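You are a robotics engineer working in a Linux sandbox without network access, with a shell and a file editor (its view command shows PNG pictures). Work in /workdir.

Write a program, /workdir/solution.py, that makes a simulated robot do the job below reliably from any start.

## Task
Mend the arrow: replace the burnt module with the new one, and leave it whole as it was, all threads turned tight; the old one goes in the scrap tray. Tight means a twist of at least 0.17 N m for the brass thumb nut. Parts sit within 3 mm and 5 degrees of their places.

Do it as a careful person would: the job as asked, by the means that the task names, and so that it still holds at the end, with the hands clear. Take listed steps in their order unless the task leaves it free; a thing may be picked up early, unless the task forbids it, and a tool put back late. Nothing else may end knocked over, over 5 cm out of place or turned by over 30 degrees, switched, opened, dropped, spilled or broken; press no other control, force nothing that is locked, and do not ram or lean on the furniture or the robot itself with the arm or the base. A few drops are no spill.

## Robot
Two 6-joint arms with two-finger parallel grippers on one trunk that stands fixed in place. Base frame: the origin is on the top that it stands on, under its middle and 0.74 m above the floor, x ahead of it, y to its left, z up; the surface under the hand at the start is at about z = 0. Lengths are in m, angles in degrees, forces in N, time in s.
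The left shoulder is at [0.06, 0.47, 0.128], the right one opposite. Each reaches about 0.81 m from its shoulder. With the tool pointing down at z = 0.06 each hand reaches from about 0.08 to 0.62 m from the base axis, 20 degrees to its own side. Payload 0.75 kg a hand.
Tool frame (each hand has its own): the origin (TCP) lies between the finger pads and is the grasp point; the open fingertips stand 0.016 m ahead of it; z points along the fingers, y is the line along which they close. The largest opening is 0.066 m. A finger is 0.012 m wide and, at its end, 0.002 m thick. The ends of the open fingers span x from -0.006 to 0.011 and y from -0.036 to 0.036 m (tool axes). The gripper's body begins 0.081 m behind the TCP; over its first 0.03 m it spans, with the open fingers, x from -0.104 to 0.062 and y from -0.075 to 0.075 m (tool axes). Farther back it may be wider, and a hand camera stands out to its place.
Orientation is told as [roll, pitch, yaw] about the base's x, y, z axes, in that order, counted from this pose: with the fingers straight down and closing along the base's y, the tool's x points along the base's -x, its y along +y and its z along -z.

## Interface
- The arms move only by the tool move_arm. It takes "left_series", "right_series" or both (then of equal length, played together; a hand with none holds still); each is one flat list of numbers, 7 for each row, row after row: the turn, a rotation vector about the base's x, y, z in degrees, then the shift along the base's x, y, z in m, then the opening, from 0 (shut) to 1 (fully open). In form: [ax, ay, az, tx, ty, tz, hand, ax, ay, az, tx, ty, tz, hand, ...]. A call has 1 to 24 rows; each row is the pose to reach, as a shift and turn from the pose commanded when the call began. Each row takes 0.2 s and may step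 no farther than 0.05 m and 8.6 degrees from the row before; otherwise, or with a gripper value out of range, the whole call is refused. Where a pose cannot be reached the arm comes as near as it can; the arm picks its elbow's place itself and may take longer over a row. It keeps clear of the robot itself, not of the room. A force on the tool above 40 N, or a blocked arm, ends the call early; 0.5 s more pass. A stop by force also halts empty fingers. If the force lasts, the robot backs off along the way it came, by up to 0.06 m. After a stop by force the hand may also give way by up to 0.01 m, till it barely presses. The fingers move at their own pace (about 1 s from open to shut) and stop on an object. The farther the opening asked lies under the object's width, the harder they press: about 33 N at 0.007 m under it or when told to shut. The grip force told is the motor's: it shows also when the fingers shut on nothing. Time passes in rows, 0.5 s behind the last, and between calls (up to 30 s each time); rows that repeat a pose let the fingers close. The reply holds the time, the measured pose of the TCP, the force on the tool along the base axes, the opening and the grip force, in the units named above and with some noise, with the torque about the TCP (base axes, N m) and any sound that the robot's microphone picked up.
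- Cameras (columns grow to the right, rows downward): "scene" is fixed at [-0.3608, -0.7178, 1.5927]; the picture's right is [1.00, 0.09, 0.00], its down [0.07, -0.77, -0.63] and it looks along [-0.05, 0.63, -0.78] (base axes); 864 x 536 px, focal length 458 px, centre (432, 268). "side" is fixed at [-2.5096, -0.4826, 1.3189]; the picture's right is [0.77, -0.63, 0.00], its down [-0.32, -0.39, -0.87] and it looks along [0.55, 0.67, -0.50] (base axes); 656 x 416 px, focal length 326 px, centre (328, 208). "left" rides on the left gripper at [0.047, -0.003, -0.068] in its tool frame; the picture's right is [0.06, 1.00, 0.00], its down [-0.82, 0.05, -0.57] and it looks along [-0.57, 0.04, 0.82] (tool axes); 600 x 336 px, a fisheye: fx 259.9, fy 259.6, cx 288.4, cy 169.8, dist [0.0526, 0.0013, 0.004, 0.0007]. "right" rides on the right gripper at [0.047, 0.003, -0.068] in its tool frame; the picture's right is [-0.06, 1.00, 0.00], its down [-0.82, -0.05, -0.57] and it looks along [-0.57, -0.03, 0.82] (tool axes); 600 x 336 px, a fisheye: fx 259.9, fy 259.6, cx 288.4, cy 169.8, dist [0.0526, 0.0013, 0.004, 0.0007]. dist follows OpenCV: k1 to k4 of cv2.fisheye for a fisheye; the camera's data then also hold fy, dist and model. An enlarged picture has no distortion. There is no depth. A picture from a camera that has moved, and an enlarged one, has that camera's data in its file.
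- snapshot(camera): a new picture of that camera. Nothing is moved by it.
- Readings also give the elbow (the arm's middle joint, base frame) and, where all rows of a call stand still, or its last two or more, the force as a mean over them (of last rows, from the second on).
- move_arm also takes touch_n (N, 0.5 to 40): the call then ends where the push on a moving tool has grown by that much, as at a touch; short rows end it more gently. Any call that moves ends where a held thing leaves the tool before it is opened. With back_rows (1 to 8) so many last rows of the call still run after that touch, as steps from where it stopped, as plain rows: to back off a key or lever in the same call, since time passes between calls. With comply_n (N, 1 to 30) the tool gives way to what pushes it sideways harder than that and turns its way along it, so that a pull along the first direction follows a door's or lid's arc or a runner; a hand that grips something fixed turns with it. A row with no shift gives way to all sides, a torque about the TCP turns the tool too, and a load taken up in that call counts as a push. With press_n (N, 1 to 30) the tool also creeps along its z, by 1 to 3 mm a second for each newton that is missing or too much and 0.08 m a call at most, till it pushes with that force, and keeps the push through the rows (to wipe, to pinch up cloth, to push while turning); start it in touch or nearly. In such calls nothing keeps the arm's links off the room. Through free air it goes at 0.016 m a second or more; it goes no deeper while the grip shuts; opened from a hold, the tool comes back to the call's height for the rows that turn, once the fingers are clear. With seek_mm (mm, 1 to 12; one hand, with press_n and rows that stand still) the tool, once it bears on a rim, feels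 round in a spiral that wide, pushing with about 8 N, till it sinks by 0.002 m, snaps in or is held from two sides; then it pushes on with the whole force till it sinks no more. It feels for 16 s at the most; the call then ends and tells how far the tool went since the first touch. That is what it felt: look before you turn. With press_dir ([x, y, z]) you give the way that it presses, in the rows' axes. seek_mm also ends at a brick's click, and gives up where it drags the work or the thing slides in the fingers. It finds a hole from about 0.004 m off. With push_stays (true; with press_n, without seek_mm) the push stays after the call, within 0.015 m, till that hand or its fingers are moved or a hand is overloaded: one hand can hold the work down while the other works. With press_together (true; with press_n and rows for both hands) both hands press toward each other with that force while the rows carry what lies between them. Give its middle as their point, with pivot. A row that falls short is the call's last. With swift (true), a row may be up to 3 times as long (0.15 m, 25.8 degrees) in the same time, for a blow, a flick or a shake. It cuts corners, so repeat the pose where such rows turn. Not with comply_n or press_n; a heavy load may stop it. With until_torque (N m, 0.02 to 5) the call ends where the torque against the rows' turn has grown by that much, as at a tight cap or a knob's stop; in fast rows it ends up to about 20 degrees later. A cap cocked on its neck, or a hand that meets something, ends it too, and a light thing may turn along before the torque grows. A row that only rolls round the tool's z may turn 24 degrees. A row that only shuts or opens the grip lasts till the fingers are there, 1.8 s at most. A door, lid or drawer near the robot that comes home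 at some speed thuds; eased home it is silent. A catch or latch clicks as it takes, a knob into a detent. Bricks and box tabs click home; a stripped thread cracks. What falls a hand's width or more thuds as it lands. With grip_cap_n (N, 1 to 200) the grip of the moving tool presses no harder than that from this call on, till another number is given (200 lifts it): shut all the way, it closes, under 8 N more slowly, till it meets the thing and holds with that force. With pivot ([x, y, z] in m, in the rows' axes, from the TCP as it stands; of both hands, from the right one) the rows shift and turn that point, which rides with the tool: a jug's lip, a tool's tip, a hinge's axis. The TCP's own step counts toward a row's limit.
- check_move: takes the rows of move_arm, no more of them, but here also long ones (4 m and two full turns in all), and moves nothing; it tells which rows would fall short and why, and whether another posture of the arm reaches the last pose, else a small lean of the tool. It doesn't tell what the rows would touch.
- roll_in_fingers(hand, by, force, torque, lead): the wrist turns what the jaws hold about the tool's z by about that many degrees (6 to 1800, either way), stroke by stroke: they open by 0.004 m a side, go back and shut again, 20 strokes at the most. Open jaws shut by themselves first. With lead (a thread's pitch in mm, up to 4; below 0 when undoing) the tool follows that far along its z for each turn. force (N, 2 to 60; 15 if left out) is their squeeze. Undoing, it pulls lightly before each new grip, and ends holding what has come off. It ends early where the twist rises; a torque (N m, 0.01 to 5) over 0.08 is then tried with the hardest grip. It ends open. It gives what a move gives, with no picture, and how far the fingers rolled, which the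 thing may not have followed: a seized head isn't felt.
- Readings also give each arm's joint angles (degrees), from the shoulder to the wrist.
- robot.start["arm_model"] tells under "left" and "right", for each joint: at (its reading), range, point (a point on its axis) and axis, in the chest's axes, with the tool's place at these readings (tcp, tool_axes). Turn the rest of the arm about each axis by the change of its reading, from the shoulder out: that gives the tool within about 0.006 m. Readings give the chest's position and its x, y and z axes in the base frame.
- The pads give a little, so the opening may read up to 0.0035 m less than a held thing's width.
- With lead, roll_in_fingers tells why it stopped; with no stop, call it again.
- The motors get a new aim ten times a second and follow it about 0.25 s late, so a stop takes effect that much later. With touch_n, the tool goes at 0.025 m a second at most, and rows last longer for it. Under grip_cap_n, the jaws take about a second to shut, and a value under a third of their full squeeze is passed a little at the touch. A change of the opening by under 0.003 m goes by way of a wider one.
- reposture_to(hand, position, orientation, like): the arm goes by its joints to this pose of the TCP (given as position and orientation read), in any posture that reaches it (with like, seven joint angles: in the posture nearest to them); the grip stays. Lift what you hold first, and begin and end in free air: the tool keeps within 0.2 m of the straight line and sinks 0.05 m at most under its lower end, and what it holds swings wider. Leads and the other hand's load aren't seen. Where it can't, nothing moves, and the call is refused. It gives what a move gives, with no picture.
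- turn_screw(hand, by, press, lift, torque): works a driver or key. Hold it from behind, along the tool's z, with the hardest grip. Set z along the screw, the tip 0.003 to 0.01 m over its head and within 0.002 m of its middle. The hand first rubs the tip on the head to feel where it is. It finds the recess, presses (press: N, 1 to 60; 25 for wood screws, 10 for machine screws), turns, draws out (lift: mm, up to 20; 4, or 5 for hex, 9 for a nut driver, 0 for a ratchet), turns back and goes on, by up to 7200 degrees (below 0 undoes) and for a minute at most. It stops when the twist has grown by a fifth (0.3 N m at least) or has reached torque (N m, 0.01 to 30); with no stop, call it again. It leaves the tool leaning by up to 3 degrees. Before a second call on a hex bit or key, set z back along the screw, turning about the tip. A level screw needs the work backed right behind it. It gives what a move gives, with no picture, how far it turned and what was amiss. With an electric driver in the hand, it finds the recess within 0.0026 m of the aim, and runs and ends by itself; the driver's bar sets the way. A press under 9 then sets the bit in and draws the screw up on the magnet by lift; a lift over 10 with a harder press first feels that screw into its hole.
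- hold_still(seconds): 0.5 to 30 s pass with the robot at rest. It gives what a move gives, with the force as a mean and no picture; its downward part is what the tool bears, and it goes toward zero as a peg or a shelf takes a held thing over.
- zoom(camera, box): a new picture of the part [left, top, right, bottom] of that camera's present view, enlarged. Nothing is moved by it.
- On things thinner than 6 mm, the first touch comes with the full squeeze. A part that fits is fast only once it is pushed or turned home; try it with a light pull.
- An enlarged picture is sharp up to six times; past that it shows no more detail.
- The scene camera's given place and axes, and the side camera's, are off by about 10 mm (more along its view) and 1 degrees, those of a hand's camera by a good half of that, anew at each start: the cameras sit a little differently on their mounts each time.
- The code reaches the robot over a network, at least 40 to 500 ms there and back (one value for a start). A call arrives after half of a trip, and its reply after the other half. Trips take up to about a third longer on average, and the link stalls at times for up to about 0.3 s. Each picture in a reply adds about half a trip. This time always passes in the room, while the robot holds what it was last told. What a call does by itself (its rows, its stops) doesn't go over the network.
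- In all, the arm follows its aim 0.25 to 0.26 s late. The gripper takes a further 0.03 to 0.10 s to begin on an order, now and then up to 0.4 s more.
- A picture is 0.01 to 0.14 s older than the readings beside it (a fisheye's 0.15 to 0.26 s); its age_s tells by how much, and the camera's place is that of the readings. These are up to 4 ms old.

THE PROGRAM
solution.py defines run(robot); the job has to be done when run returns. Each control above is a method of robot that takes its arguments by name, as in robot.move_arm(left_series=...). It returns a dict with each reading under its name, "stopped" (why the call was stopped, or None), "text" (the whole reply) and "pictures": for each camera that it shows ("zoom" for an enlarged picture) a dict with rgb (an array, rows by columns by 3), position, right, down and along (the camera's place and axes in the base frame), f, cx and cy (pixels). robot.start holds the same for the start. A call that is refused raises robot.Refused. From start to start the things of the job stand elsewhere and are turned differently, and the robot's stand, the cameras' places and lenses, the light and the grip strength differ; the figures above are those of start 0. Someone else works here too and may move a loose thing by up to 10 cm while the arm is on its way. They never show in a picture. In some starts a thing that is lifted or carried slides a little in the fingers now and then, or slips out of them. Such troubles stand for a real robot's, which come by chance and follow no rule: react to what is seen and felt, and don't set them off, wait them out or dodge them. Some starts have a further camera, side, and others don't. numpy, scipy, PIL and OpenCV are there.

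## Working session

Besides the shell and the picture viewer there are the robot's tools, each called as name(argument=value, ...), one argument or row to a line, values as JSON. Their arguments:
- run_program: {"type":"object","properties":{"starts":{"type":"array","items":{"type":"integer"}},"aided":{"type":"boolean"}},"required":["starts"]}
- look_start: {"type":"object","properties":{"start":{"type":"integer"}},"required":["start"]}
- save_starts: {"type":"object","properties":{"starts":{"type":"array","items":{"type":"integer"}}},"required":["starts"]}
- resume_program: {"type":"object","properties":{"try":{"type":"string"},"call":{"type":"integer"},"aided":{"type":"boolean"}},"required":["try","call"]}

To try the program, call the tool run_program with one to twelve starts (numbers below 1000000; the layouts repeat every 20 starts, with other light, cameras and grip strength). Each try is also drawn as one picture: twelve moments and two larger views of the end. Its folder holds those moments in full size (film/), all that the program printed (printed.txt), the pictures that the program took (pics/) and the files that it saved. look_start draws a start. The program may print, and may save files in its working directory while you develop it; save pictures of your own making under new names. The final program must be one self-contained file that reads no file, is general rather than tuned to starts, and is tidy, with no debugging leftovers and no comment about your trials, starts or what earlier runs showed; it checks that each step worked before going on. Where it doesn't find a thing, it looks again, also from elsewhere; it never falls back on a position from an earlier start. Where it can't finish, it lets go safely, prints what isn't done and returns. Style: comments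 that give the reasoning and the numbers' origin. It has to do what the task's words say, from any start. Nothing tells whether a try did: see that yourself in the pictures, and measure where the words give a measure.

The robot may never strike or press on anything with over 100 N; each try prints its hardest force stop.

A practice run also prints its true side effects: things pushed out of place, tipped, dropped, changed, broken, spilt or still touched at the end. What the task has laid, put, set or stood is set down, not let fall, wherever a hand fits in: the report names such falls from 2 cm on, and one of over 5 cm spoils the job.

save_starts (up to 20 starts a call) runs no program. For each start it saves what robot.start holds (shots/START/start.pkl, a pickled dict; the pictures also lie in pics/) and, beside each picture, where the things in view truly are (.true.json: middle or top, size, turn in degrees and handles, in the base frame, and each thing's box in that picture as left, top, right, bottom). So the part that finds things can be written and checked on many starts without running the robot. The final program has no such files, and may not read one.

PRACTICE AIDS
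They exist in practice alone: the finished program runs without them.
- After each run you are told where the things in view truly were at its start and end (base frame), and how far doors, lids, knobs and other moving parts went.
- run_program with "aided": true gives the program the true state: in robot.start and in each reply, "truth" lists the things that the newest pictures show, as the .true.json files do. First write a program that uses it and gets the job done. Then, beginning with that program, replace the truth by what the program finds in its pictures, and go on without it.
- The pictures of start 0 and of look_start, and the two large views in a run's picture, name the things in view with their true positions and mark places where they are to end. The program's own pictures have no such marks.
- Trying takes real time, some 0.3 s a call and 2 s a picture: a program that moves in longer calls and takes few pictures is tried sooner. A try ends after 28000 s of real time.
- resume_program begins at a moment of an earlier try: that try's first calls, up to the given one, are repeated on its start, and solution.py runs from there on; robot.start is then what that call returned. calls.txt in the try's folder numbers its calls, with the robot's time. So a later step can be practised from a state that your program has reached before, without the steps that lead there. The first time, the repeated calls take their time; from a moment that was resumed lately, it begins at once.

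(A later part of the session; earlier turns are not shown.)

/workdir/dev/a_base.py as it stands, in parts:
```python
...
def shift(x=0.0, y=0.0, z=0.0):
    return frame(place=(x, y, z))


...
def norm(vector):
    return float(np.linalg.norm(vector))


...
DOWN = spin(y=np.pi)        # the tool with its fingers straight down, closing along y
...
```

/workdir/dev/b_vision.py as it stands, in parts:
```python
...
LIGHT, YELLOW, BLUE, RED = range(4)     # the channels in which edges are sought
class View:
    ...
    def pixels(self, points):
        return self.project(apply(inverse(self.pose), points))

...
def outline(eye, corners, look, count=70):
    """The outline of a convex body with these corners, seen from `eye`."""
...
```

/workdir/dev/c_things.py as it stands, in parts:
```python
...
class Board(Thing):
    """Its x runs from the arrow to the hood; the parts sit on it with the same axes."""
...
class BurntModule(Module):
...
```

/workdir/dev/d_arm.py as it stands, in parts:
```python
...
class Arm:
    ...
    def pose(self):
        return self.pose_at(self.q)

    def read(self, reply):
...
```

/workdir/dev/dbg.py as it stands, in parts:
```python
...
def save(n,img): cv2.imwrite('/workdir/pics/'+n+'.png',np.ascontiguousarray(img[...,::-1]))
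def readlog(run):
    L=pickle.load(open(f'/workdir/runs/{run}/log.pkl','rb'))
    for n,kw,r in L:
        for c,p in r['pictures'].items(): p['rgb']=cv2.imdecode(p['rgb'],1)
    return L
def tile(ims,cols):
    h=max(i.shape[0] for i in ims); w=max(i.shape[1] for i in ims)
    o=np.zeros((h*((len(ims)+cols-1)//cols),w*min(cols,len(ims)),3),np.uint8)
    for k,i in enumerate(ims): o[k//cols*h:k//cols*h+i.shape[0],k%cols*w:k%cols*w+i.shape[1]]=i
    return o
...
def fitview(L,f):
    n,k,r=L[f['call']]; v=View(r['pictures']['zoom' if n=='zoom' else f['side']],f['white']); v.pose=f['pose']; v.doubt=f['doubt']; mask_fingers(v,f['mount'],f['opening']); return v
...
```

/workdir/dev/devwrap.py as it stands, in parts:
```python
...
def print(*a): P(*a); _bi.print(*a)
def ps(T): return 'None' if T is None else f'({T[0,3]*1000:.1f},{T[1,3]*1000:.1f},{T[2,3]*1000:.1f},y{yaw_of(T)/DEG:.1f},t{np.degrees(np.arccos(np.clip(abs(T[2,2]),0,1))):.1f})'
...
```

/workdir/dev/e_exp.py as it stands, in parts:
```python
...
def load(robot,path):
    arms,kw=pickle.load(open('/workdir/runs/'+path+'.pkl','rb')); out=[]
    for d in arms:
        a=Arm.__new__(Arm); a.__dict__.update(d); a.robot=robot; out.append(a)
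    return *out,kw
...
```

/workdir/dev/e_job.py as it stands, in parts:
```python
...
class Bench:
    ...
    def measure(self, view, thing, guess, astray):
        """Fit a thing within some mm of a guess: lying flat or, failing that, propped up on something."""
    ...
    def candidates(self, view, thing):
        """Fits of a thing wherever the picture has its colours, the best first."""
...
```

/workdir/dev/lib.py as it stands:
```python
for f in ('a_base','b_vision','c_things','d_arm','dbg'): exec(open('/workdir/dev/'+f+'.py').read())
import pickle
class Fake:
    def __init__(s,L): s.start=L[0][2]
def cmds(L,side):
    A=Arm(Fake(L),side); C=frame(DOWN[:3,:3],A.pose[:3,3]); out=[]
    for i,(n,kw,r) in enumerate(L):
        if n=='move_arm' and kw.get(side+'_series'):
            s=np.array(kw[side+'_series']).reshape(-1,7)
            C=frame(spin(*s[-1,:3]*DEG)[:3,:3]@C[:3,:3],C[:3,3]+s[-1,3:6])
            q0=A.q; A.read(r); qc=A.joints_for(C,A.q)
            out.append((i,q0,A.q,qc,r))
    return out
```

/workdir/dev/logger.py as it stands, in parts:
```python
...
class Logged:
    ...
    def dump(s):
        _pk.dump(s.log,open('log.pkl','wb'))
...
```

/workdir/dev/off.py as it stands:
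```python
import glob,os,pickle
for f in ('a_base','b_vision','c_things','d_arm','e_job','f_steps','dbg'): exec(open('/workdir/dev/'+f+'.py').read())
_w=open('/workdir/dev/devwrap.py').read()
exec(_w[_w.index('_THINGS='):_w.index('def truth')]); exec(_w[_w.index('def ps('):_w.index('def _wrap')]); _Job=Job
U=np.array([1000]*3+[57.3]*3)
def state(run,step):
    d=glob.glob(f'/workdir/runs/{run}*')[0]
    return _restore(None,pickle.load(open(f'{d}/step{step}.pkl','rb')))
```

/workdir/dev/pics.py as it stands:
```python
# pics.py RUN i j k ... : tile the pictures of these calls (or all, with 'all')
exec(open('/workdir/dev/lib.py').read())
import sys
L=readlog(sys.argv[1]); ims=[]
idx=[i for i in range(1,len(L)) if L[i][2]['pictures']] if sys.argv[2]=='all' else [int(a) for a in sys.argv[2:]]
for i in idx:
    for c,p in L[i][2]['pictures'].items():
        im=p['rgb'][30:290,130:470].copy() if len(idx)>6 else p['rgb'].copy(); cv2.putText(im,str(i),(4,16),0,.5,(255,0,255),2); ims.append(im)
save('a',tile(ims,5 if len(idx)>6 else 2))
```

```bash
cd /workdir/dev; sed -n '/===== fit_module/,$p' ../runs/042_start319/trace.txt | cut -c1-175 | head -48; cat showfit.py
```

```text
[307] ===== fit_module
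[308] travel left (329.9,55.6,110.0,y-38.4,t0.0) miss [-0.82  0.02  6.94 -0.78 -0.58  0.  ] q [57. 29. 70. -2. 80. 17.] sag [-0.01 -0.74 -1.15  0.15  0.28 -0.1 ] 
[309]   fit#141 new module 0.70/49 (322.1,49.2,10.5,y146.3,t90.0) d=[-1.26  0.49 -1.51  0.07  0.11 -1.01] s=1.2 
[309]   fit#142 new module 0.70/49 (321.9,49.5,10.4,y120.6,t89.4) d=[-1.45  0.84 -1.56  1.82  1.1  -0.97] s=4.0 
[309]   fit#143 new module 0.69/48 (322.1,49.2,10.9,y142.7,t90.0) d=[-1.27  0.5  -1.1   0.05  0.07 -1.03] s=1.4 
[309]   fit#144 new module 0.69/48 (321.6,49.8,11.5,y128.4,t89.6) d=[-1.8   1.16 -0.52  2.64  2.13 -0.99] s=4.4 
[309] FOUND new module (322.1,49.2,10.5,y146.3,t90.0) back 0.443 
[309] plan new module 80 places -> left (-18.0,0.0,15.3,y179.9,t50.0) <4s>
[311] travel left (332.8,60.1,54.8,y-134.2,t40.0) miss [ 1.99 -2.16  2.13 -0.27 -0.49 -0.17] q [  41.   34.   83.   40.   72. -112.] sag [-0.09 -0.84 -0.43  0.31  0.21 -0.12] 
[312]   fit#145 new module 0.65/49 (322.3,49.4,9.6,y61.8,t89.9) d=[ 0.13  0.23 -2.4   0.11 -0.06  0.4 ] s=0.5 
[312]   fit#146 new module 0.70/52 (322.2,49.2,9.1,y49.9,t86.7) d=[ 0.09 -0.   -1.43  2.43 -2.22  0.24] s=0.5 
[312]   fit#147 new module 0.65/49 (322.3,49.4,9.6,y60.5,t89.9) d=[ 0.13  0.23 -2.4   0.11 -0.06  0.4 ] s=0.5 
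[312]   fit#148 new module 0.72/53 (322.3,49.0,8.9,y49.7,t85.7) d=[ 0.13 -0.13 -1.61  3.22 -2.9   0.08] s=0.4 
[313]   settle [-0.24  0.35 -1.31  0.11  0.16 -0.32] 
[314]   fit#149 new module 0.46/34 (321.8,50.0,10.6,y69.9,t89.9) d=[-0.44  0.65 -1.36  0.08 -0.03  0.2 ] s=0.5 
[314]   fit#150 new module 0.72/52 (321.3,47.9,8.5,y45.0,t87.5) d=[-0.98 -1.53 -1.15  1.68 -1.74  0.21] s=0.3 
[314]   fit#151 new module 0.65/48 (320.2,48.5,8.6,y56.8,t89.8) d=[-2.01 -0.86 -3.4   0.16 -0.11  0.13] s=0.4 
[314]   fit#152 new module 0.75/54 (322.9,50.3,8.7,y46.4,t75.8) d=[ 0.67  0.91 -0.86 10.19 -9.76  0.13] s=0.5 
[314] Trying again: the new module was moved.
[315] RECOVER [('arrow sig', [0.188, 0.071, 0.024], -107.0, 0), ('grey hood', [0.084, 0.199, 0.014], -108.0, 0), ('new modul', [0.337, 0.062, 0.01], 46.0, 0), ('brass thu', [0
[316] travel left (328.8,56.3,110.0,y-133.2,t0.0) miss [1.08 0.39 0.95 0.04 0.06 0.14] q [ 56.  30.  70.  -2.  81. -78.] sag [ 0.06 -1.24 -0.72 -0.02  0.03  0.11] 
[317]   fit#153 new module 0.53/37 (326.1,51.7,10.9,y36.8,t89.9) d=[ 3.87  2.31 -1.07  0.09 -0.12  0.17] s=1.6 
[317]   fit#154 new module 0.93/66 (322.5,47.9,8.1,y-4.2,t88.3) d=[ 0.22 -1.48 -3.93 -0.21 -2.69  0.46] s=1.1 
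[317] FOUND new module (322.5,47.9,8.1,y-4.2,t88.3) back 0.443 
[317] plan new module 80 places -> left (-17.8,-0.7,15.8,y-178.0,t48.3) <4s>
[318] travel left (333.0,59.0,53.7,y-133.3,t40.0) miss [ 1.65 -0.32  3.07 -0.03 -0.68  0.11] q [  41.   34.   84.   40.   71. -111.] sag [ 0.02 -0.84 -0.57  0.38  0.24 -0.15] 
[319]   fit#155 new module 0.67/50 (322.4,48.7,9.6,y59.8,t89.9) d=[-0.1   0.79 -2.39  0.1  -0.06 -0.41] s=0.5 
[319]   fit#156 new module 0.70/52 (322.0,48.6,9.1,y45.9,t87.3) d=[-0.47  0.73  0.98  2.18  0.79 -0.25] s=0.4 
[319]   fit#157 new module 0.67/50 (322.4,48.7,9.6,y58.2,t89.9) d=[-0.1   0.79 -2.39  0.1  -0.06 -0.41] s=0.5 
[319]   fit#158 new module 0.72/53 (322.0,48.7,9.0,y47.1,t86.8) d=[-0.51  0.8   0.94  2.54  0.53 -0.3 ] s=0.4 
[320]   settle [-1.93  0.09 -2.71 -0.01  0.24 -0.3 ] 
[321]   fit#159 new module 0.49/35 (321.6,49.9,10.8,y74.9,t89.9) d=[-0.77  1.17 -1.2   0.06 -0.02  0.02] s=0.5 
[321]   fit#160 new module 0.71/51 (321.2,49.3,8.5,y46.3,t80.6) d=[-1.22  0.62 -1.16  6.7  -6.45  0.09] s=0.5 
[321]   fit#161 new module 0.54/39 (324.9,51.3,13.7,y-126.8,t89.9) d=[ 2.49  2.6   1.74 -0.05  0.04  0.  ] s=0.5 
[321]   fit#162 new module 0.72/51 (321.1,49.3,8.4,y46.2,t80.6) d=[-1.24  0.62 -1.17  6.67 -6.45  0.12] s=0.5 
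[321] Trying again: the new module was moved.
[322] RECOVER [('arrow sig', [0.188, 0.071, 0.024], -107.0, 0), ('grey hood', [0.084, 0.199, 0.014], -108.0, 0), ('new modul', [0.337, 0.062, 0.01], 46.0, 0), ('brass thu', [0
[323] travel left (328.9,55.6,110.0,y-131.7,t0.0) miss [-0.03  0.28  0.87  0.07  0.25  0.11] q [ 57.  30.  70.  -2.  81. -76.] sag [ 0.01 -1.31 -0.55 -0.14 -0.23  0.18] 
[324]   fit#163 new module 0.53/37 (326.1,52.0,11.1,y45.4,t89.8) d=[ 3.7   3.3  -0.91  0.11 -0.11  0.08] s=1.7 
[324]   fit#164 new module 0.92/66 (322.5,48.2,7.8,y-2.1,t87.6) d=[ 0.15 -0.5  -4.23 -0.15 -3.68  0.46] s=1.2 
[324] FOUND new module (322.5,48.2,7.8,y-2.1,t87.6) back 0.443 
[324] plan new module 80 places -> left (-17.8,-0.9,16.0,y-177.4,t47.6) <4s>
[325] travel left (333.0,59.3,53.9,y-133.3,t40.0) miss [ 0.14 -0.4   1.33  0.07 -0.87  0.27] q [  41.   34.   84.   40.   70. -111.] sag [-0.21 -0.74 -0.99  0.27  0.61 -0.04] 
[326]   fit#165 new module 0.68/51 (322.1,48.9,9.5,y60.5,t89.9) d=[-0.41  0.67 -2.45  0.1  -0.06 -0.42] s=0.5 
[326]   fit#166 new module 0.73/54 (321.8,48.8,9.1,y49.7,t87.4) d=[-0.71  0.64  1.3   2.13  2.01 -0.45] s=0.4 
[326]   fit#167 new module 0.68/51 (322.1,48.9,9.5,y57.9,t89.9) d=[-0.42  0.66 -2.46  0.1  -0.06 -0.41] s=0.5 
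[326]   fit#168 new module 0.72/53 (321.8,48.9,9.1,y50.2,t87.4) d=[-0.71  0.65  1.3   2.15  2.03 -0.48] s=0.4 
[327]   settle [ 0.46  1.1  -0.53  0.2   0.03 -0.35] 
exec(open('/workdir/dev/lib.py').read())
import sys,glob,os
run=os.path.basename(glob.glob(f'/workdir/runs/{sys.argv[1]}*')[0])
L=readlog(run); F=pickle.load(open(f'/workdir/runs/{run}/fits.pkl','rb')); ims=[]
for i in sys.argv[2:]:
    f=F[int(i)]; v=fitview(L,f); hid=[b for b in f['hiders']]
    ims.append(crop_overlay(v,f['fit'],thing_of(f),text=f"#{i} c{f['call']} {f['thing']} {f['share']:.2f}/{f['count']}"))
save('fit',tile(ims,3))
```

```bash
cd /workdir/dev; grep -a "new module\|=====" ../runs/042_start319/trace.txt | cut -c1-150 | head -12; python3 pics.py 042_start319 $(grep -a "fit#.*new module" ../runs/042_start319/trace.txt | sed 's/^\[\([0-9]*\)\].*/\1/' | uniq | head -6)
```

```text
[0] ===== survey
[54]   fit#21 new module 0.43/30 (345.2,-310.8,12.3,y29.2,t89.9) d=[  1.97   3.4    0.33   0.06  -0.08 -11.07] s=1.9 
[54]   fit#22 new module 0.44/31 (344.1,-311.5,13.7,y-170.7,t85.4) d=[ 0.89  2.73  1.67 -1.49  5.92 -9.76] s=5.6 
[54]   fit#26 new module 0.80/60 (332.2,61.0,0.2,y44.8,t0.1) d=[ 2.18  2.98  0.15  0.   -0.08 14.77] s=2.6 
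[54]   fit#29 new module 0.73/58 (325.7,52.2,11.3,y-51.3,t90.0) d=[ 3.97 -3.04 -0.74 -0.1  -0.07 12.51] s=2.7 
[54]   fit#30 new module 0.95/71 (326.6,51.0,9.9,y30.8,t75.2) d=[  4.85  -4.29  -2.11   6.2  -13.85  13.25] s=5.0 
[54]   fit#32 new module 1.00/62 (329.8,58.9,-0.7,y45.9,t0.1) d=[ 1.83  0.93 -0.73 -0.05  0.06  5.9 ] s=1.4 
[54]   fit#34 new module 1.00/43 (330.1,58.7,-0.1,y46.0,t0.1) d=[  0.1   -3.28  -0.1   -0.07  -0.   -13.96] s=1.7 
[56]   fit#37 new module 0.50/35 (326.2,51.5,11.9,y96.1,t90.0) d=[-0.12  0.71 -0.09  0.03  0.    2.49] s=1.8 
[56]   fit#38 new module 0.89/65 (323.4,48.7,10.6,y3.2,t86.1) d=[-3.2  -2.29  0.7  -7.99  7.39  3.16] s=2.5 
[56] FOUND new module (323.4,48.7,10.6,y3.2,t86.1) back 0.443 
[56] ===== undo_nut
```

View /workdir/pics/a.png

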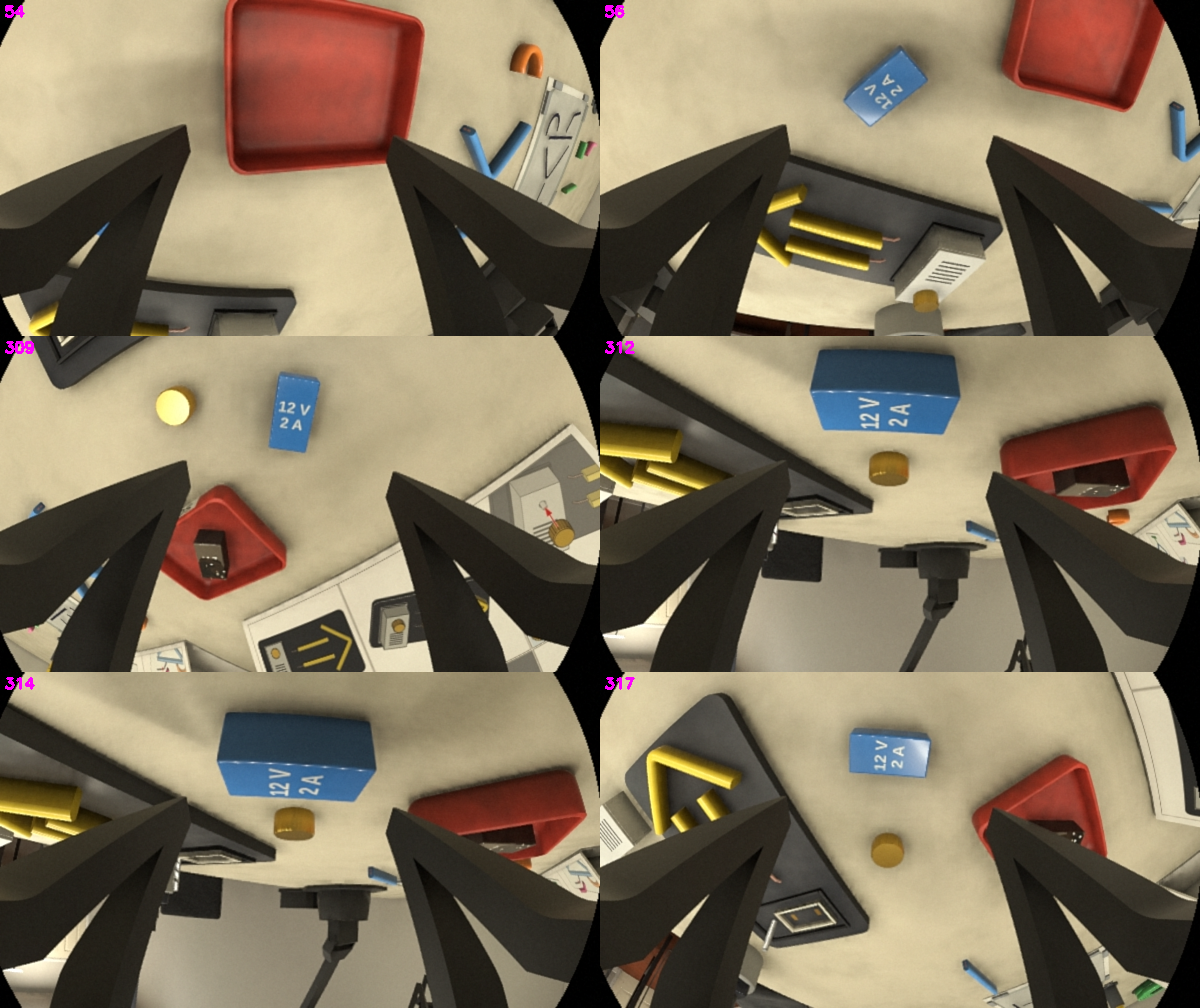

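```bash
cd /workdir/dev; echo 318; grep -a -A14 "CHAOS drop hood" ../runs/042_start318/trace.txt | tail -15 | cut -c1-230; echo 300;  grep -a -A12 "CHAOS drop hood" ../runs/042_start300/trace.txt | tail -13 | cut -c1-230;  grep -a -B3 -A2 "fell short" ../runs/042_start300/trace.txt | cut -c1-200; echo 303; grep -a -A10 "CHAOS drop burnt" ../runs/042_start303/trace.txt | cut -c1-330; grep -a -B2 "fell short" ../runs/042_start303/trace.txt | cut -c1-170 | head -24
```

```text
318
[318] CHAOS drop hood (119.2,131.7,69.9,y-90.3,t1.3)
[319] Trying again: the hood slipped out of the fingers.
[321] RECOVER [('arrow sig', [0.129, 0.211, 0.024], -90.0, 0), ('grey hood', [0.166, 0.033, 0.014], 116.0, 180), ('new modul', [0.144, 0.136, 0.022], -90.0, 0), ('brass thu', [0.25, 0.102, 0.007], -9.0, 0), ('burnt mod', [0.351, 0
[322] travel left (119.1,132.2,110.0,y-0.3,t0.0) miss [-1.26  2.51 -5.56  0.64  0.34  0.12] q [ 79.   2. 112.   1.  65.  77.] sag [ 0.1  -0.57 -0.92 -0.23  0.3   0.07] 
[324] travel left (119.1,132.2,200.0,y60.0,t0.0) miss [-0.15  0.11  0.14  0.07 -0.31 -0.05] q [ 79.  -3.  99.   0.  83. 138.] sag [ 0.1  -0.56 -0.91  0.09  0.26 -0.11] 
[327] travel left (119.1,132.2,200.0,y-90.0,t0.0) miss [-0.59 -1.27  2.22 -0.27  0.04 -0.06] q [ 79.  -3.  98.   1.  83. -13.] sag [ 0.01 -0.56 -0.48  0.01  0.09 -0.13] 
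[328]   fit#144 hood 0.48/79 (155.7,32.9,1.0,y115.2,t0.1) d=[-0.35  4.94  1.04 -0.12 -0.04  5.15] s=1.2 
[328]   fit#145 hood 0.49/81 (156.0,32.0,1.1,y115.1,t1.8) d=[ 0.01  3.97  1.11 -1.74 -0.43  5.05] s=2.1 
[329] travel left (155.6,33.0,110.0,y-90.1,t0.0) miss [-0.19  0.63 -4.24  0.84  0.15 -0.18] q [ 77.  21.  85.   0.  74. -15.] sag [-0.01 -1.22 -0.31  0.04 -0.28  0.02] 
[330]   fit#148 hood 0.60/99 (155.2,32.2,0.5,y-64.7,t0.2) d=[-16.78  -3.77   0.55  -0.1    0.17  -4.7 ] s=0.4 
[330]   fit#149 hood 0.55/90 (157.6,29.8,-3.0,y-64.5,t5.0) d=[-14.36  -6.18  -2.96  -4.01  -3.01  -4.49] s=1.1 
[331] travel left (155.3,32.3,110.0,y29.8,t0.0) miss [-0.77 -1.01  1.08 -0.37  0.04 -0.29] q [ 77.  20.  85.   1.  73. 105.] sag [-0.01 -1.09 -0.31 -0.08 -0.07  0.28] 
[332]   fit#153 hood 0.61/100 (154.9,32.3,0.6,y115.4,t0.2) d=[10.87  8.28  0.59  0.12 -0.16 -4.62] s=0.5 
[332]   fit#154 hood 0.56/92 (152.7,31.1,0.0,y115.6,t4.3) d=[ 8.72  7.1   0.   -2.15  3.74 -4.44] s=1.1 
[334] travel left (154.8,32.2,110.0,y149.5,t0.0) miss [-0.68  0.98 -1.78  0.32 -0.05  0.09] q [  77.   20.   86.    0.   73. -135.] sag [-0.01 -1.17 -0.31  0.04 -0.07  0.04] 
300
[370] CHAOS drop hood (121.9,141.3,28.3,y-134.5,t0.4)
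[371] Trying again: the hood slipped out of the fingers.
[374] RECOVER [('arrow sig', [0.177, 0.194, 0.024], -134.0, 0), ('grey hood', [0.127, 0.145, 0.034], -136.0, 21), ('new modul', [0.136, 0.13, 0.022], -135.0, 0), ('brass thu', [0.161, 0.019, 0.007], -107.0, 0), ('burnt mod', [0.33
[375] travel left (122.2,142.1,110.0,y-44.2,t0.0) miss [-0.78  2.45 -4.88  0.97  0.18 -0.02] q [ 79.   1. 114.   1.  66.  36.] sag [-0.07 -0.71 -0.59 -0.02 -0.05 -0.03] 
[376]   fit#152 hood 0.80/132 (120.5,143.0,22.3,y-136.3,t20.2) d=[ -1.63   0.96   9.33 -13.96  14.67  -1.84] s=0.6 
[376] FOUND hood (120.5,143.0,22.3,y-136.3,t20.2) back 0.416 
[376] plan hood 1 places -> None 
[376] plan hood 80 places -> None <5s>
[376] plan hood 1 places -> None 
[376] plan hood 80 places -> None <4s>
[376] Trying again: the hood cannot be gripped where it lies.
[376] RECOVER [('arrow sig', [0.177, 0.194, 0.024], -134.0, 0), ('grey hood', [0.127, 0.145, 0.034], -136.0, 21), ('new modul', [0.136, 0.13, 0.022], -135.0, 0), ('brass thu', [0.161, 0.019, 0.007], -107.0, 0), ('burnt mod', [0.33
[377] travel left (124.1,146.3,110.0,y-44.2,t0.0) miss [ 0.45 -2.49  1.66 -0.15  0.01  0.1 ] q [ 78.  -0. 113.   1.  66.  35.] sag [-0.05 -0.95  0.04 -0.02 -0.3  -0.1 ] 
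[0] ===== survey
[2] Trying again: the right hand fell short of its goal.
[4] RECOVER [('arrow sig', [0.179, 0.191, 0.024], -132.0, 0), ('grey hood', [0.129, 0.135, 0.026], -132.0, 0), ('new modul', [0.17, -0.061, 0.01], 155.0, 0), ('marked cl', [0.27, -0.53, 0.005], -90.0,
[5] travel right (260.0,-446.5,220.0,y0.0,t0.0) miss [-2.5 -0.9 -7.  -0.3  1.5  0.1] q [  7. -29. 121.  -0.  90.   6.] sag [ 0.04 -0.51 -1.06  0.13  0.04  0.14] 
303
[253] CHAOS drop burnt module (287.4,35.8,35.6,y-158.9,t12.7)
[254] Trying again: the burnt module slipped out of the fingers.
[257] RECOVER [('arrow sig', [0.318, 0.133, 0.024], -135.0, 0), ('grey hood', [0.098, 0.142, 0.014], -135.0, 0), ('new modul', [0.174, -0.166, 0.01], -113.0, 0), ('brass thu', [0.218, 0.203, 0.007], -56.0, 0), ('burnt mod', [0.28, 0.064, 0.025], -141.0, 9), ('scrap tra', [0.345, -0.115, 0.012], -90.0, 0), ('marked cl', [0.27, -0
[258] travel left (287.6,37.2,110.0,y-72.0,t0.0) miss [ 0.37 -0.24 -7.38  0.9   0.72  0.17] q [64. 31. 71. -5. 81. -7.] sag [ 0.15 -1.72  0.32 -0.21 -0.54 -0.  ] 
[259]   fit#81 burnt module 0.47/33 (301.4,46.0,15.4,y135.5,t0.1) d=[-0.64 -6.03  1.11 -0.1  -0.01 15.48] s=1.2 
[259]   fit#82 burnt module 0.46/32 (308.1,44.3,2.3,y132.7,t8.0) d=[ 6.07 -7.73  2.27 -6.64  4.49 12.55] s=2.8 
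[259]   fit#83 burnt module 0.46/18 (399.2,144.6,13.9,y135.5,t0.1) d=[-2.83  0.64 -0.43 -0.01  0.07 15.5 ] s=2.9 
[259]   fit#85 burnt module 0.43/30 (312.8,42.9,26.5,y-31.5,t89.9) d=[ 6.08 -0.84  0.2  -0.04 -0.05 15.51] s=1.5 
[259]   fit#86 burnt module 0.49/34 (314.5,40.0,15.6,y177.2,t84.2) d=[ 7.8  -3.81  3.56  1.31  7.95 12.97] s=2.6 
[259]   fit#90 burnt module 0.50/35 (289.6,58.1,27.5,y47.4,t72.4) d=[ 1.72  0.8   4.47 16.27  8.63  8.09] s=2.1 
[260] travel left (301.4,46.0,110.0,y48.1,t0.0) miss [-1.84  2.12 -0.11  0.05 -0.26 -0.67] q [ 63.  28.  73.  -6.  80. 110.] sag [-0.02 -1.09 -0.74  0.04 -0.02  0.45] 
[356]   fit#441 burnt module 0.44/17 (57.3,406.2,22.9,y165.9,t89.9) d=[ 0.53  5.16 -0.07  0.1   0.01  5.94] s=3.6 
[356]   fit#442 burnt module 0.50/19 (57.2,407.0,23.2,y164.1,t88.6) d=[ 0.48  5.91  0.19 -1.95 -1.35  4.1 ] s=5.5 
[357] Trying again: the left hand fell short of its goal.
--
[533]   fit#1091 burnt module 0.47/28 (330.3,202.9,21.3,y45.3,t81.7) d=[-6.96 -3.37 -1.66  9.07  1.86 15.52] s=4.9 
[535] travel left (343.0,202.8,110.0,y179.9,t0.0) miss [-0.36 -0.7   1.64 -0.53 -0.61  0.08] q [  46.   10.  100.   -6.   70. -134.] sag [ 0.02 -0.69 -0.52 -0.01  0.2   0
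[537] Trying again: the left hand fell short of its goal.
--
[609]   fit#1355 burnt module 0.42/17 (55.0,408.8,23.0,y153.0,t89.9) d=[-0.24  5.03  0.01  0.08  0.02  2.98] s=3.3 
[609]   fit#1356 burnt module 0.46/18 (56.5,408.9,22.5,y153.7,t89.7) d=[ 1.22  5.15 -0.5  -2.15 -3.45  3.74] s=5.5 
[610] Trying again: the left hand fell short of its goal.
--
[669]   fit#1557 burnt module 0.47/29 (277.5,44.3,13.5,y-137.8,t0.1) d=[-10.16   7.04  -0.87  -0.01   0.08  20.52] s=6.2 
[669]   fit#1558 burnt module 0.50/35 (275.5,30.6,1.8,y-148.6,t9.0) d=[-12.09  -6.6  -12.57  -3.55  -8.3    9.26] s=8.3 
[671] Trying again: the right hand fell short of its goal.
--
[752]   fit#1840 burnt module 0.55/22 (55.8,406.7,22.5,y167.3,t89.9) d=[ 3.05  3.65 -0.53  0.04 -0.07  7.28] s=3.1 
[752]   fit#1841 burnt module 0.64/27 (55.8,405.2,22.7,y176.4,t88.7) d=[ 3.03  2.1  -0.33 -1.31  0.14 16.38] s=5.3 
[753] Trying again: the left hand fell short of its goal.
```

```bash
cd /workdir/dev; cat > t62.py <<'E'
exec(open('lib.py').read())
ims=[]
for run,idx in (('042_start318',(330,332)),('042_start300',(376,)),('042_start303',(259,261,263))):
    L=readlog(run)
    for i in idx:
        while not L[i][2]['pictures']: i+=1
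        ims.append(list(L[i][2]['pictures'].values())[0]['rgb'])
save('a',tile(ims,2))
for run,idx in (('042_start300',(1,2)),('042_start303',(357,537,610,671,753))):
    L=readlog(run)
    for i in idx:
        n,kw,r=L[i]; side=[k for k in kw if 'series' in k][0][:-7]; rows=np.array(kw[side+'_series']).reshape(-1,7)
        print(run,i,side,len(rows),rows[-1].round(3),'from',L[i-1][2].get(side+'_position') ,'to',r[side+'_position'],r[side+'_orientation'],r[side+'_joint angles'],'\n   ',r['text'].split('\n')[-1][:300])
E
python3 t62.py
```

```text
042_start300 1 right 24 [ 0.09 -1.86 -0.61 -0.05 -0.46 -0.02  1.  ] from [0.2864, 0.0112, 0.2081] to [0.2365, -0.4505, 0.1941] [0.3, -1.1, 0.2] [6.1, -35.6, 0.0, 128.0, 0.1, 86.5, 5.9] 
    chest axes: [[1.0, 0.0, 0.0], [0.0, 1.0, 0.0], [0.0, 0.0, 1.0]]
042_start300 2 right 1 [0. 0. 0. 0. 0. 0. 1.] from [0.2365, -0.4505, 0.1941] to [0.2364, -0.4505, 0.194] [0.3, -1.1, 0.2] [6.1, -35.6, 0.0, 128.0, 0.1, 86.5, 5.9] 
    chest axes: [[1.0, 0.0, 0.0], [0.0, 1.0, 0.0], [0.0, 0.0, 1.0]]
042_start303 357 left 16 [-4.36 -2.17  0.1  -0.2   0.04 -0.09  1.  ] from None to [0.108, 0.4119, 0.132] [5.4, 1.8, -72.0] [65.4, -58.0, 0.0, 149.4, -5.6, 89.9, -6.7] 
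    chest axes: [[1.0, 0.0, 0.0], [0.0, 1.0, 0.0], [0.0, 0.0, 1.0]]
042_start303 537 left 18 [-3.97 -0.86  1.73 -0.28  0.21 -0.    1.  ] from None to [0.1144, 0.3869, 0.1166] [-16.8, 5.3, -160.4] [68.4, -36.2, 0.0, 145.3, -5.7, 87.5, -90.1] 
    chest axes: [[1.0, 0.0, 0.0], [0.0, 1.0, 0.0], [0.0, 0.0, 1.0]]
042_start303 610 left 17 [-4.42 -2.04 -0.29 -0.2   0.04 -0.09  1.  ] from None to [0.106, 0.4108, 0.1307] [5.3, 0.9, -71.9] [66.6, -58.8, 0.0, 149.7, -5.3, 89.5, -5.3] 
    chest axes: [[1.0, 0.0, 0.0], [0.0, 1.0, 0.0], [0.0, 0.0, 1.0]]
042_start303 671 right 17 [-9.25 -6.83 32.95  0.07  0.08  0.04  1.  ] from [-0.0383, -0.067, 0.0972] to [-0.0338, -0.0615, 0.1043] [6.9, -1.7, 59.8] [101.0, 11.6, 0.0, 99.4, 4.6, 63.3, 39.2] 
    chest axes: [[1.0, 0.0, 0.0], [0.0, 1.0, 0.0], [0.0, 0.0, 1.0]]
042_start303 753 left 19 [-6.02 -3.75  0.59 -0.21  0.05 -0.09  1.  ] from None to [0.097, 0.4094, 0.1292] [5.3, -3.0, -72.6] [74.0, -63.2, 0.0, 151.0, -5.4, 89.4, 1.3] 
    chest axes: [[1.0, 0.0, 0.0], [0.0, 1.0, 0.0], [0.0, 0.0, 1.0]]
```

View /workdir/pics/a.png

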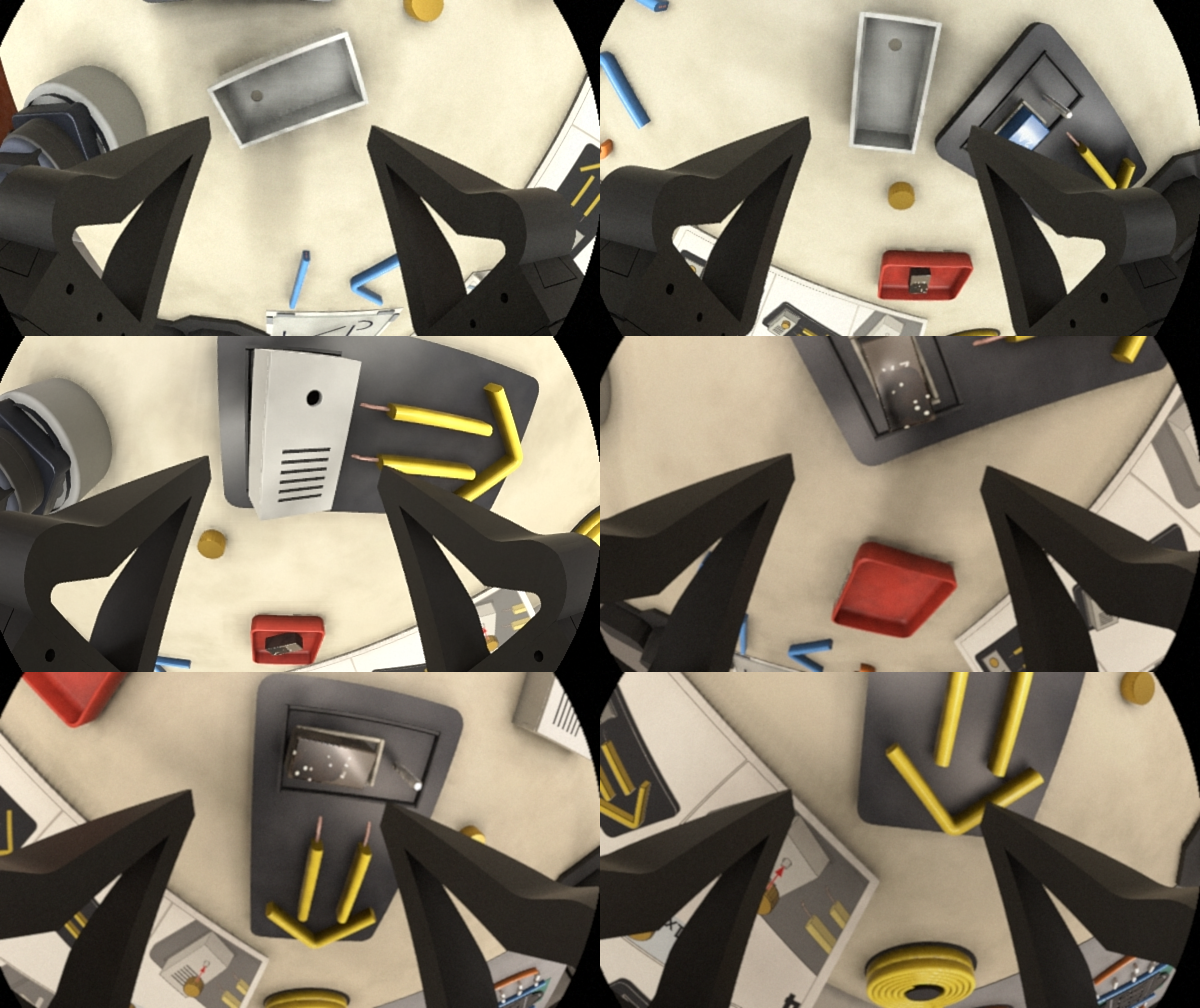

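```bash
cd /workdir/dev; sed -n '60,72p;86,91p' dbg.py; cat > t63.py <<'E'
exec(open('off.py').read())
L=readlog('042_start303'); F=pickle.load(open('/workdir/runs/042_start303/fits.pkl','rb'))
good=[f for f in F if f['thing']=='burnt module' and f['call']>255 and f['share']>.7 and f['count']>28]
for f in good[:8]: print(f['call'],round(f['share'],2),f['count'],ps(f['fit']))
pickle.dump(good[min(2,len(good)-1)]['fit'],open('/tmp/bp.pkl','wb'))
E
python3 t63.py; grep -a "FOUND burnt\|GRIP burnt\|plan_pull" ../runs/042_start303/trace.txt | cut -c1-150
```

```text
        for k in range(len(items)): items[k][1]=items[k][1]@nudge(x[n+6*k:n+6*k+6])
    r=r0+J@x; print('share',((abs(r)<.004)&(w0>.2)).mean(),'rms',np.sqrt(np.median(r[w0>.2]**2))*1.48)
    s=np.sqrt(np.diag(np.linalg.inv(H)))[:n]; print('  '.join(f'{k}={v:.2f}±{e:.2f}' for k,v,e in zip(names,p,s)))
    return D(p)
def views_of(run,arms,kinds=('snapshot',),first=0):
    out=[]
    for c,(n,k,r) in enumerate(readlog(run)):
        if n=='move_arm':
            for A in arms: A.read(r)
        if n in kinds and k['camera'] in('left','right') and c>=first:
            A=arms[k['camera']=='right']; v=View(r['pictures']['zoom' if n=='zoom' else A.side],getattr(A,'white',np.array([212.,210,184]))); v.pose=A.pose@A.mount; v.q=A.q; v.side=A.side; v.call=c; v.opening=A.opening; v.tool=A.pose; v.truth=r.get('truth'); mask_fingers(v,A.mount,A.opening); out.append(v)
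    return out
def layouts():
    t={t.name:t for t in (Board(Hood(Board.HOOD if f.get('hooded',True) else None)),Tray(),NewModule(),Nut(),Hood(),BurntModule())}[f['thing']]; t.__dict__.update(f.get('attrs',{})); return t
def crop_overlay(v,pose,thing,sc=4,half=None,text='',hidden_by=()):
    img=overlay(v,pose,thing.model,sc,hidden_by=hidden_by)
    rows=thing.model(apply(inverse(pose),v.pose[:3,3])); uv=v.pixels(apply(pose,rows[:,:3])); c=(uv.min(0)+uv.max(0))/2; h=half or int((uv.max(0)-uv.min(0)).max()/2*1.25+6)
    img=cv2.copyMakeBorder(img,2000,2000,2000,2000,0); x,y=(np.clip(c,0,600)*sc+2000).astype(int); h=min(int(h*sc),1500)
    img=cv2.resize(img[y-h:y+h,x-h:x+h],(440,440),interpolation=cv2.INTER_AREA); cv2.putText(img,text,(4,432),0,.5,(255,255,0),1,cv2.LINE_AA); return img
307 0.74 52 (281.1,71.5,10.7,y-2.0,t83.9)
441 0.73 51 (280.5,56.2,22.1,y131.2,t87.8)
493 0.73 51 (281.8,71.6,9.9,y-19.2,t83.5)
554 0.77 54 (281.9,49.9,20.8,y128.8,t85.3)
571 0.71 50 (281.3,72.1,10.4,y29.3,t82.9)
603 0.77 54 (263.2,54.6,7.5,y176.8,t85.4)
606 0.71 50 (278.6,51.4,24.8,y127.5,t89.4)
623 0.74 52 (282.9,49.9,19.6,y128.4,t83.9)
[215] plan_pull (-0.0,4.4,25.4,y90.0,t29.7) [ 0.   -0.5  -0.87] hold (114.0,-52.0,10.0,y-45.0,t35.0) [-0.41  0.41 -0.82] 
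[242] GRIP burnt module left 0.0227 (282.2,63.2,39.9,y-44.4,t29.4) 
[893] FOUND burnt module (281.4,66.2,14.2,y45.3,t0.1) back 0.478 <85s>
[893] plan_pull (0.1,-4.5,25.4,y-90.2,t30.0) [-0.    0.5  -0.87] hold (114.0,-52.0,10.0,y-45.0,t35.0) [-0.41  0.41 -0.82] 
[916] GRIP burnt module left 0.023 (283.5,63.2,40.8,y-44.9,t29.8) 
```

```bash
cd /workdir/dev; cat > t64.py <<'E'
exec(open('off.py').read())
L=readlog('042_start303'); F=pickle.load(open('/workdir/runs/042_start303/fits.pkl','rb'))
last={}
for f in F:
    if f['thing']=='burnt module' and 255<f['call']<900 and norm(f['pose'][:2,3]-[.281,.065])<.07 and f['pose'][2,3]<.2: last[f['call']]=f
print(list(last))
ims=[]
for c in list(last)[:12]:
    v=fitview(L,last[c]); p=v.pixels(np.array([.281,.065,.025])).astype(int)
    im=cv2.copyMakeBorder(np.clip(v.rgb*330,0,255).astype(np.uint8),80,80,80,80,0)[p[1]+10:p[1]+150,p[0]+10:p[0]+150]
    im=cv2.resize(im,None,fx=2.5,fy=2.5,interpolation=cv2.INTER_CUBIC); cv2.putText(im,str(c),(4,16),0,.5,(255,0,255),2); ims.append(im)
save('a',tile(ims,4))
E
python3 t64.py
```

```text
[259, 261, 275, 277, 279, 310, 312, 340, 352, 354, 361, 373, 375, 378, 400, 402, 404, 427, 439, 454, 457, 459, 461, 493, 496, 498, 525, 533, 541, 543, 545, 554, 560, 597, 606, 614, 623, 631, 636, 648, 677, 680, 682, 684, 699, 709, 711, 715, 746, 757, 769, 771, 776, 783, 785, 826, 851, 854, 856, 858, 860, 891, 893]
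```

View /workdir/pics/a.png

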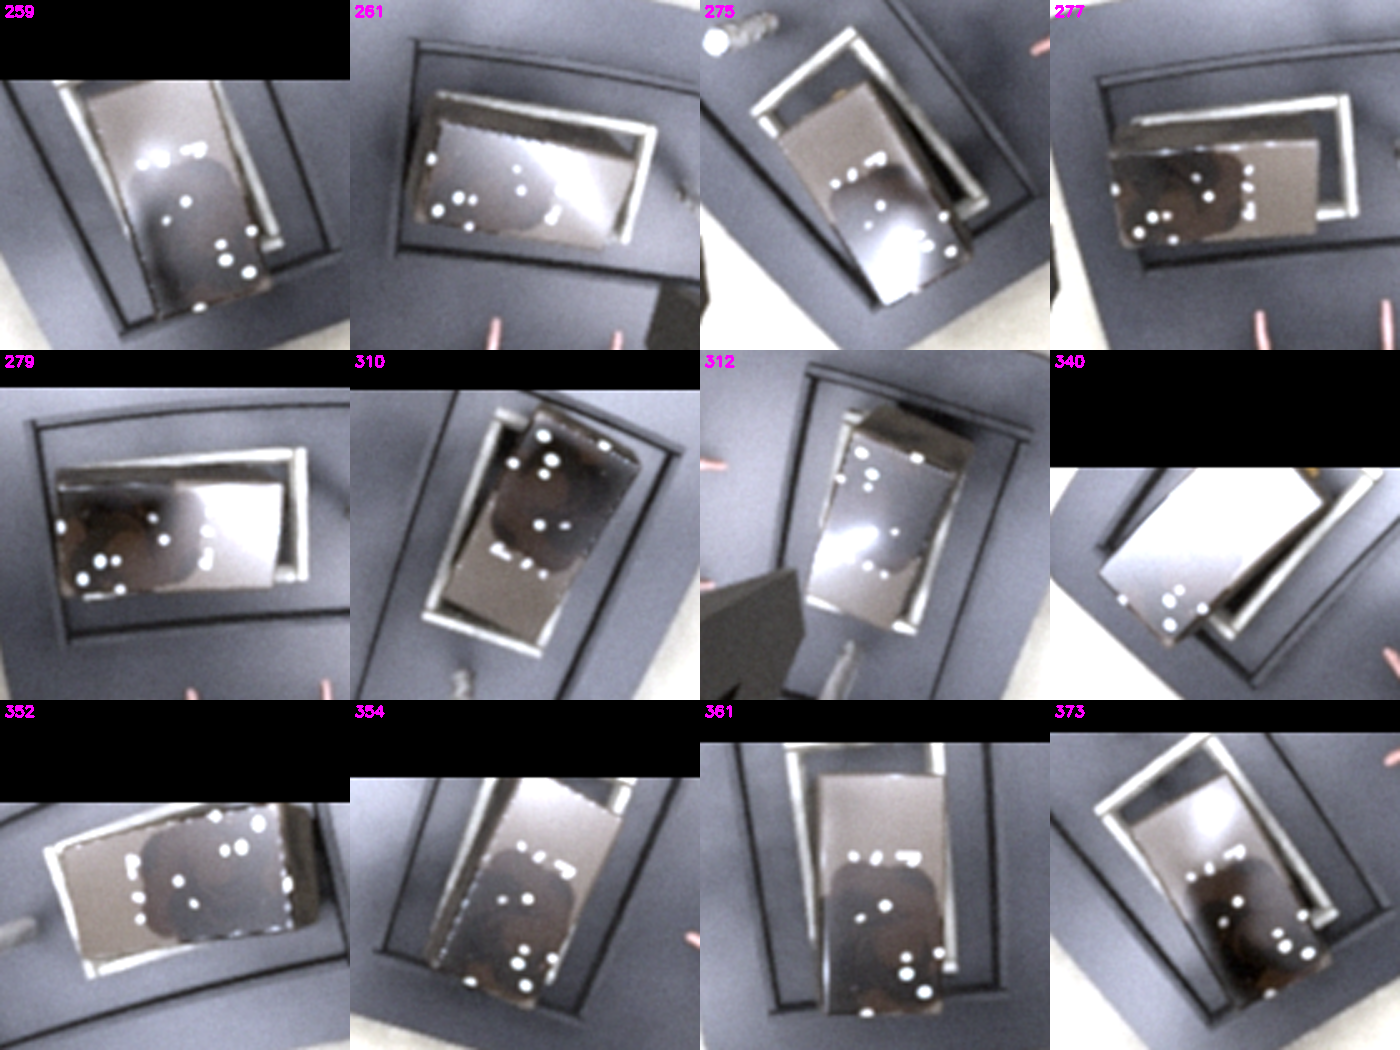

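```bash
cd /workdir/dev; cat > t65.py <<'E'
exec(open('off.py').read())
import types,sys,time
L=readlog('042_start303'); F=pickle.load(open('/workdir/runs/042_start303/fits.pkl','rb'))
j=state('042_start303',2); j.burnt.seat=None
last={}
for f in F:
    if f['thing']=='burnt module' and 255<f['call']<900 and norm(f['pose'][:2,3]-[.281,.065])<.07 and f['pose'][2,3]<.2: last[f['call']]=f
def m1(s,eye): return outline(eye,s.corners,(LIGHT,0,0.05))
def m2(s,eye): return np.vstack([outline(eye,s.corners,(LIGHT,0,0.05),50),outline(eye,s.corners,(BLUE,1,0.02),30)])
def m3(s,eye): return outline(eye,s.corners,(BLUE,1,0.02))
BurntModule.model=globals()[sys.argv[1]]
for c in list(last)[:14]:
    v=fitview(L,last[c]); v.arm=types.SimpleNamespace(other=types.SimpleNamespace(pose=shift(0,-.5,.3)@DOWN,opening=.06))
    fs=j.candidates(v,j.burnt)
    g=j.measure(v,j.burnt,j.board.pose@Board.SOCKET,8)
    print(c,' | '.join(f'{f.share:.2f}/{f.count} {ps(f.pose@shift(z=.0095))}' for f in fs[:2]),' || ',f'{g.share:.2f}/{g.count} {ps(g.pose@shift(z=.0095))}')
E
(python3 t65.py m1 > /tmp/m1 & python3 t65.py m2 > /tmp/m2; wait); cat /tmp/m1; echo; cat /tmp/m2
```

```text
259 0.44/31 (302.3,45.6,26.1,y-71.0,t89.9) | 0.43/30 (302.7,46.3,23.2,y135.4,t0.1)  ||  0.69/41 (282.1,62.6,23.5,y-139.5,t0.0)
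261   ||  0.66/46 (278.6,66.1,23.3,y-136.6,t0.0)
275 0.66/46 (275.8,68.5,25.7,y-111.4,t89.9) | 0.61/43 (272.7,66.6,23.6,y45.4,t0.2)  ||  0.76/53 (279.9,58.8,23.2,y-143.0,t0.1)
277 0.53/37 (281.6,56.0,36.0,y44.9,t89.9) | 0.50/35 (299.1,44.5,25.7,y-79.1,t89.8)  ||  0.57/40 (277.6,68.0,22.7,y-136.1,t0.0)
279 0.51/36 (289.0,54.4,36.0,y43.0,t90.0) | 0.46/32 (302.2,42.9,22.8,y135.5,t0.2)  ||  0.54/38 (277.6,67.0,23.6,y-137.6,t0.0)
310 0.71/50 (280.9,66.5,23.0,y45.2,t0.0) | 0.61/43 (282.1,68.8,25.0,y42.5,t89.9)  ||  0.70/49 (280.9,66.6,22.9,y-134.7,t0.0)
312 0.47/33 (369.3,189.8,20.3,y91.1,t0.4) | 0.41/29 (378.4,174.0,23.8,y0.0,t0.1)  ||  0.51/35 (275.6,68.2,23.1,y-135.9,t0.0)
340 0.48/28 (386.7,181.4,22.8,y-0.2,t0.0) | 0.44/31 (345.3,155.2,25.4,y168.0,t90.0)  ||  0.76/38 (280.5,60.1,23.0,y-141.0,t0.0)
352 0.63/38 (292.2,51.9,36.5,y128.4,t90.0) | 0.58/38 (281.0,63.5,23.6,y38.0,t0.1)  ||  0.67/44 (278.8,66.3,23.3,y-141.6,t0.0)
354 0.47/33 (300.3,43.8,24.0,y135.7,t0.2) | 0.46/32 (376.3,191.3,22.5,y-113.5,t89.6)  ||  0.51/27 (279.0,68.3,22.7,y-133.8,t0.0)
361 0.47/33 (286.3,55.7,36.1,y130.1,t90.0) | 0.43/23 (402.7,172.0,27.0,y14.1,t89.8)  ||  0.69/48 (283.2,63.4,22.8,y-140.3,t0.0)
373 0.66/46 (277.4,68.2,23.6,y39.6,t0.1) | 0.56/39 (285.7,61.4,36.0,y125.9,t89.9)  ||  0.74/52 (277.8,67.7,23.4,y-140.3,t0.0)
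375 0.47/33 (300.1,43.5,23.2,y135.6,t0.2)  ||  0.54/38 (278.2,67.5,22.6,y-135.7,t0.0)
378 0.64/45 (281.3,62.4,23.4,y37.0,t0.1) | 0.60/42 (280.6,61.6,25.7,y126.2,t90.0)  ||  0.64/45 (281.1,62.5,23.0,y-143.1,t0.0)

259 0.49/39 (288.6,58.9,35.6,y40.3,t89.9)  ||  0.54/37 (282.1,62.5,23.0,y-140.0,t0.0)
261 0.41/33 (349.7,196.8,23.1,y-96.2,t89.7)  ||  0.51/41 (279.8,64.9,22.7,y-136.2,t0.0)
275 0.56/45 (276.7,70.6,23.4,y45.6,t0.1) | 0.55/44 (276.3,68.9,25.8,y-88.5,t89.9)  ||  0.64/51 (278.1,69.0,23.0,y-134.6,t0.0)
277 0.44/35 (281.6,56.0,36.0,y44.7,t89.9)  ||  0.64/51 (282.3,63.0,22.9,y-136.9,t0.0)
279 0.70/56 (289.9,53.0,24.1,y135.5,t0.1) | 0.55/44 (289.3,54.1,36.0,y45.3,t90.0)  ||  0.54/43 (281.6,63.0,23.5,y-140.3,t0.0)
310 0.69/55 (281.0,66.5,23.3,y45.2,t0.0) | 0.47/38 (278.6,63.5,25.3,y-23.8,t90.0)  ||  0.64/51 (280.9,66.6,23.0,y-134.7,t0.0)
312   ||  0.62/50 (272.2,54.7,23.0,y-134.1,t0.1)
340 0.43/30 (387.0,179.4,22.5,y-0.6,t0.1) | 0.43/29 (385.2,179.4,24.7,y-153.0,t89.9)  ||  0.59/32 (280.0,67.8,23.0,y-134.7,t0.0)
352 0.60/42 (285.3,61.0,38.5,y134.5,t90.0) | 0.58/42 (282.6,61.4,23.4,y38.0,t0.1)  ||  0.56/41 (281.7,62.6,23.3,y-141.3,t0.0)
354 0.57/46 (283.5,56.8,36.4,y131.4,t89.9) | 0.53/42 (290.2,54.5,21.9,y135.7,t0.1)  ||  0.51/36 (281.8,62.8,22.8,y-140.7,t0.0)
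361 0.54/43 (283.0,59.6,36.1,y130.5,t90.0) | 0.45/36 (284.4,64.4,24.7,y129.5,t90.0)  ||  0.46/37 (282.1,62.6,23.5,y-135.3,t0.0)
373 0.64/51 (279.2,69.3,24.1,y45.8,t0.1) | 0.50/40 (274.1,56.7,26.6,y-85.2,t89.9)  ||  0.64/51 (279.1,69.3,23.8,y-133.8,t0.1)
375   ||  0.54/43 (278.2,67.5,22.8,y-135.5,t0.0)
378 0.71/57 (281.4,62.5,23.7,y37.2,t0.1) | 0.56/45 (280.8,61.2,25.9,y127.1,t90.0)  ||  0.75/60 (281.3,62.5,23.4,y-142.9,t0.0)
```

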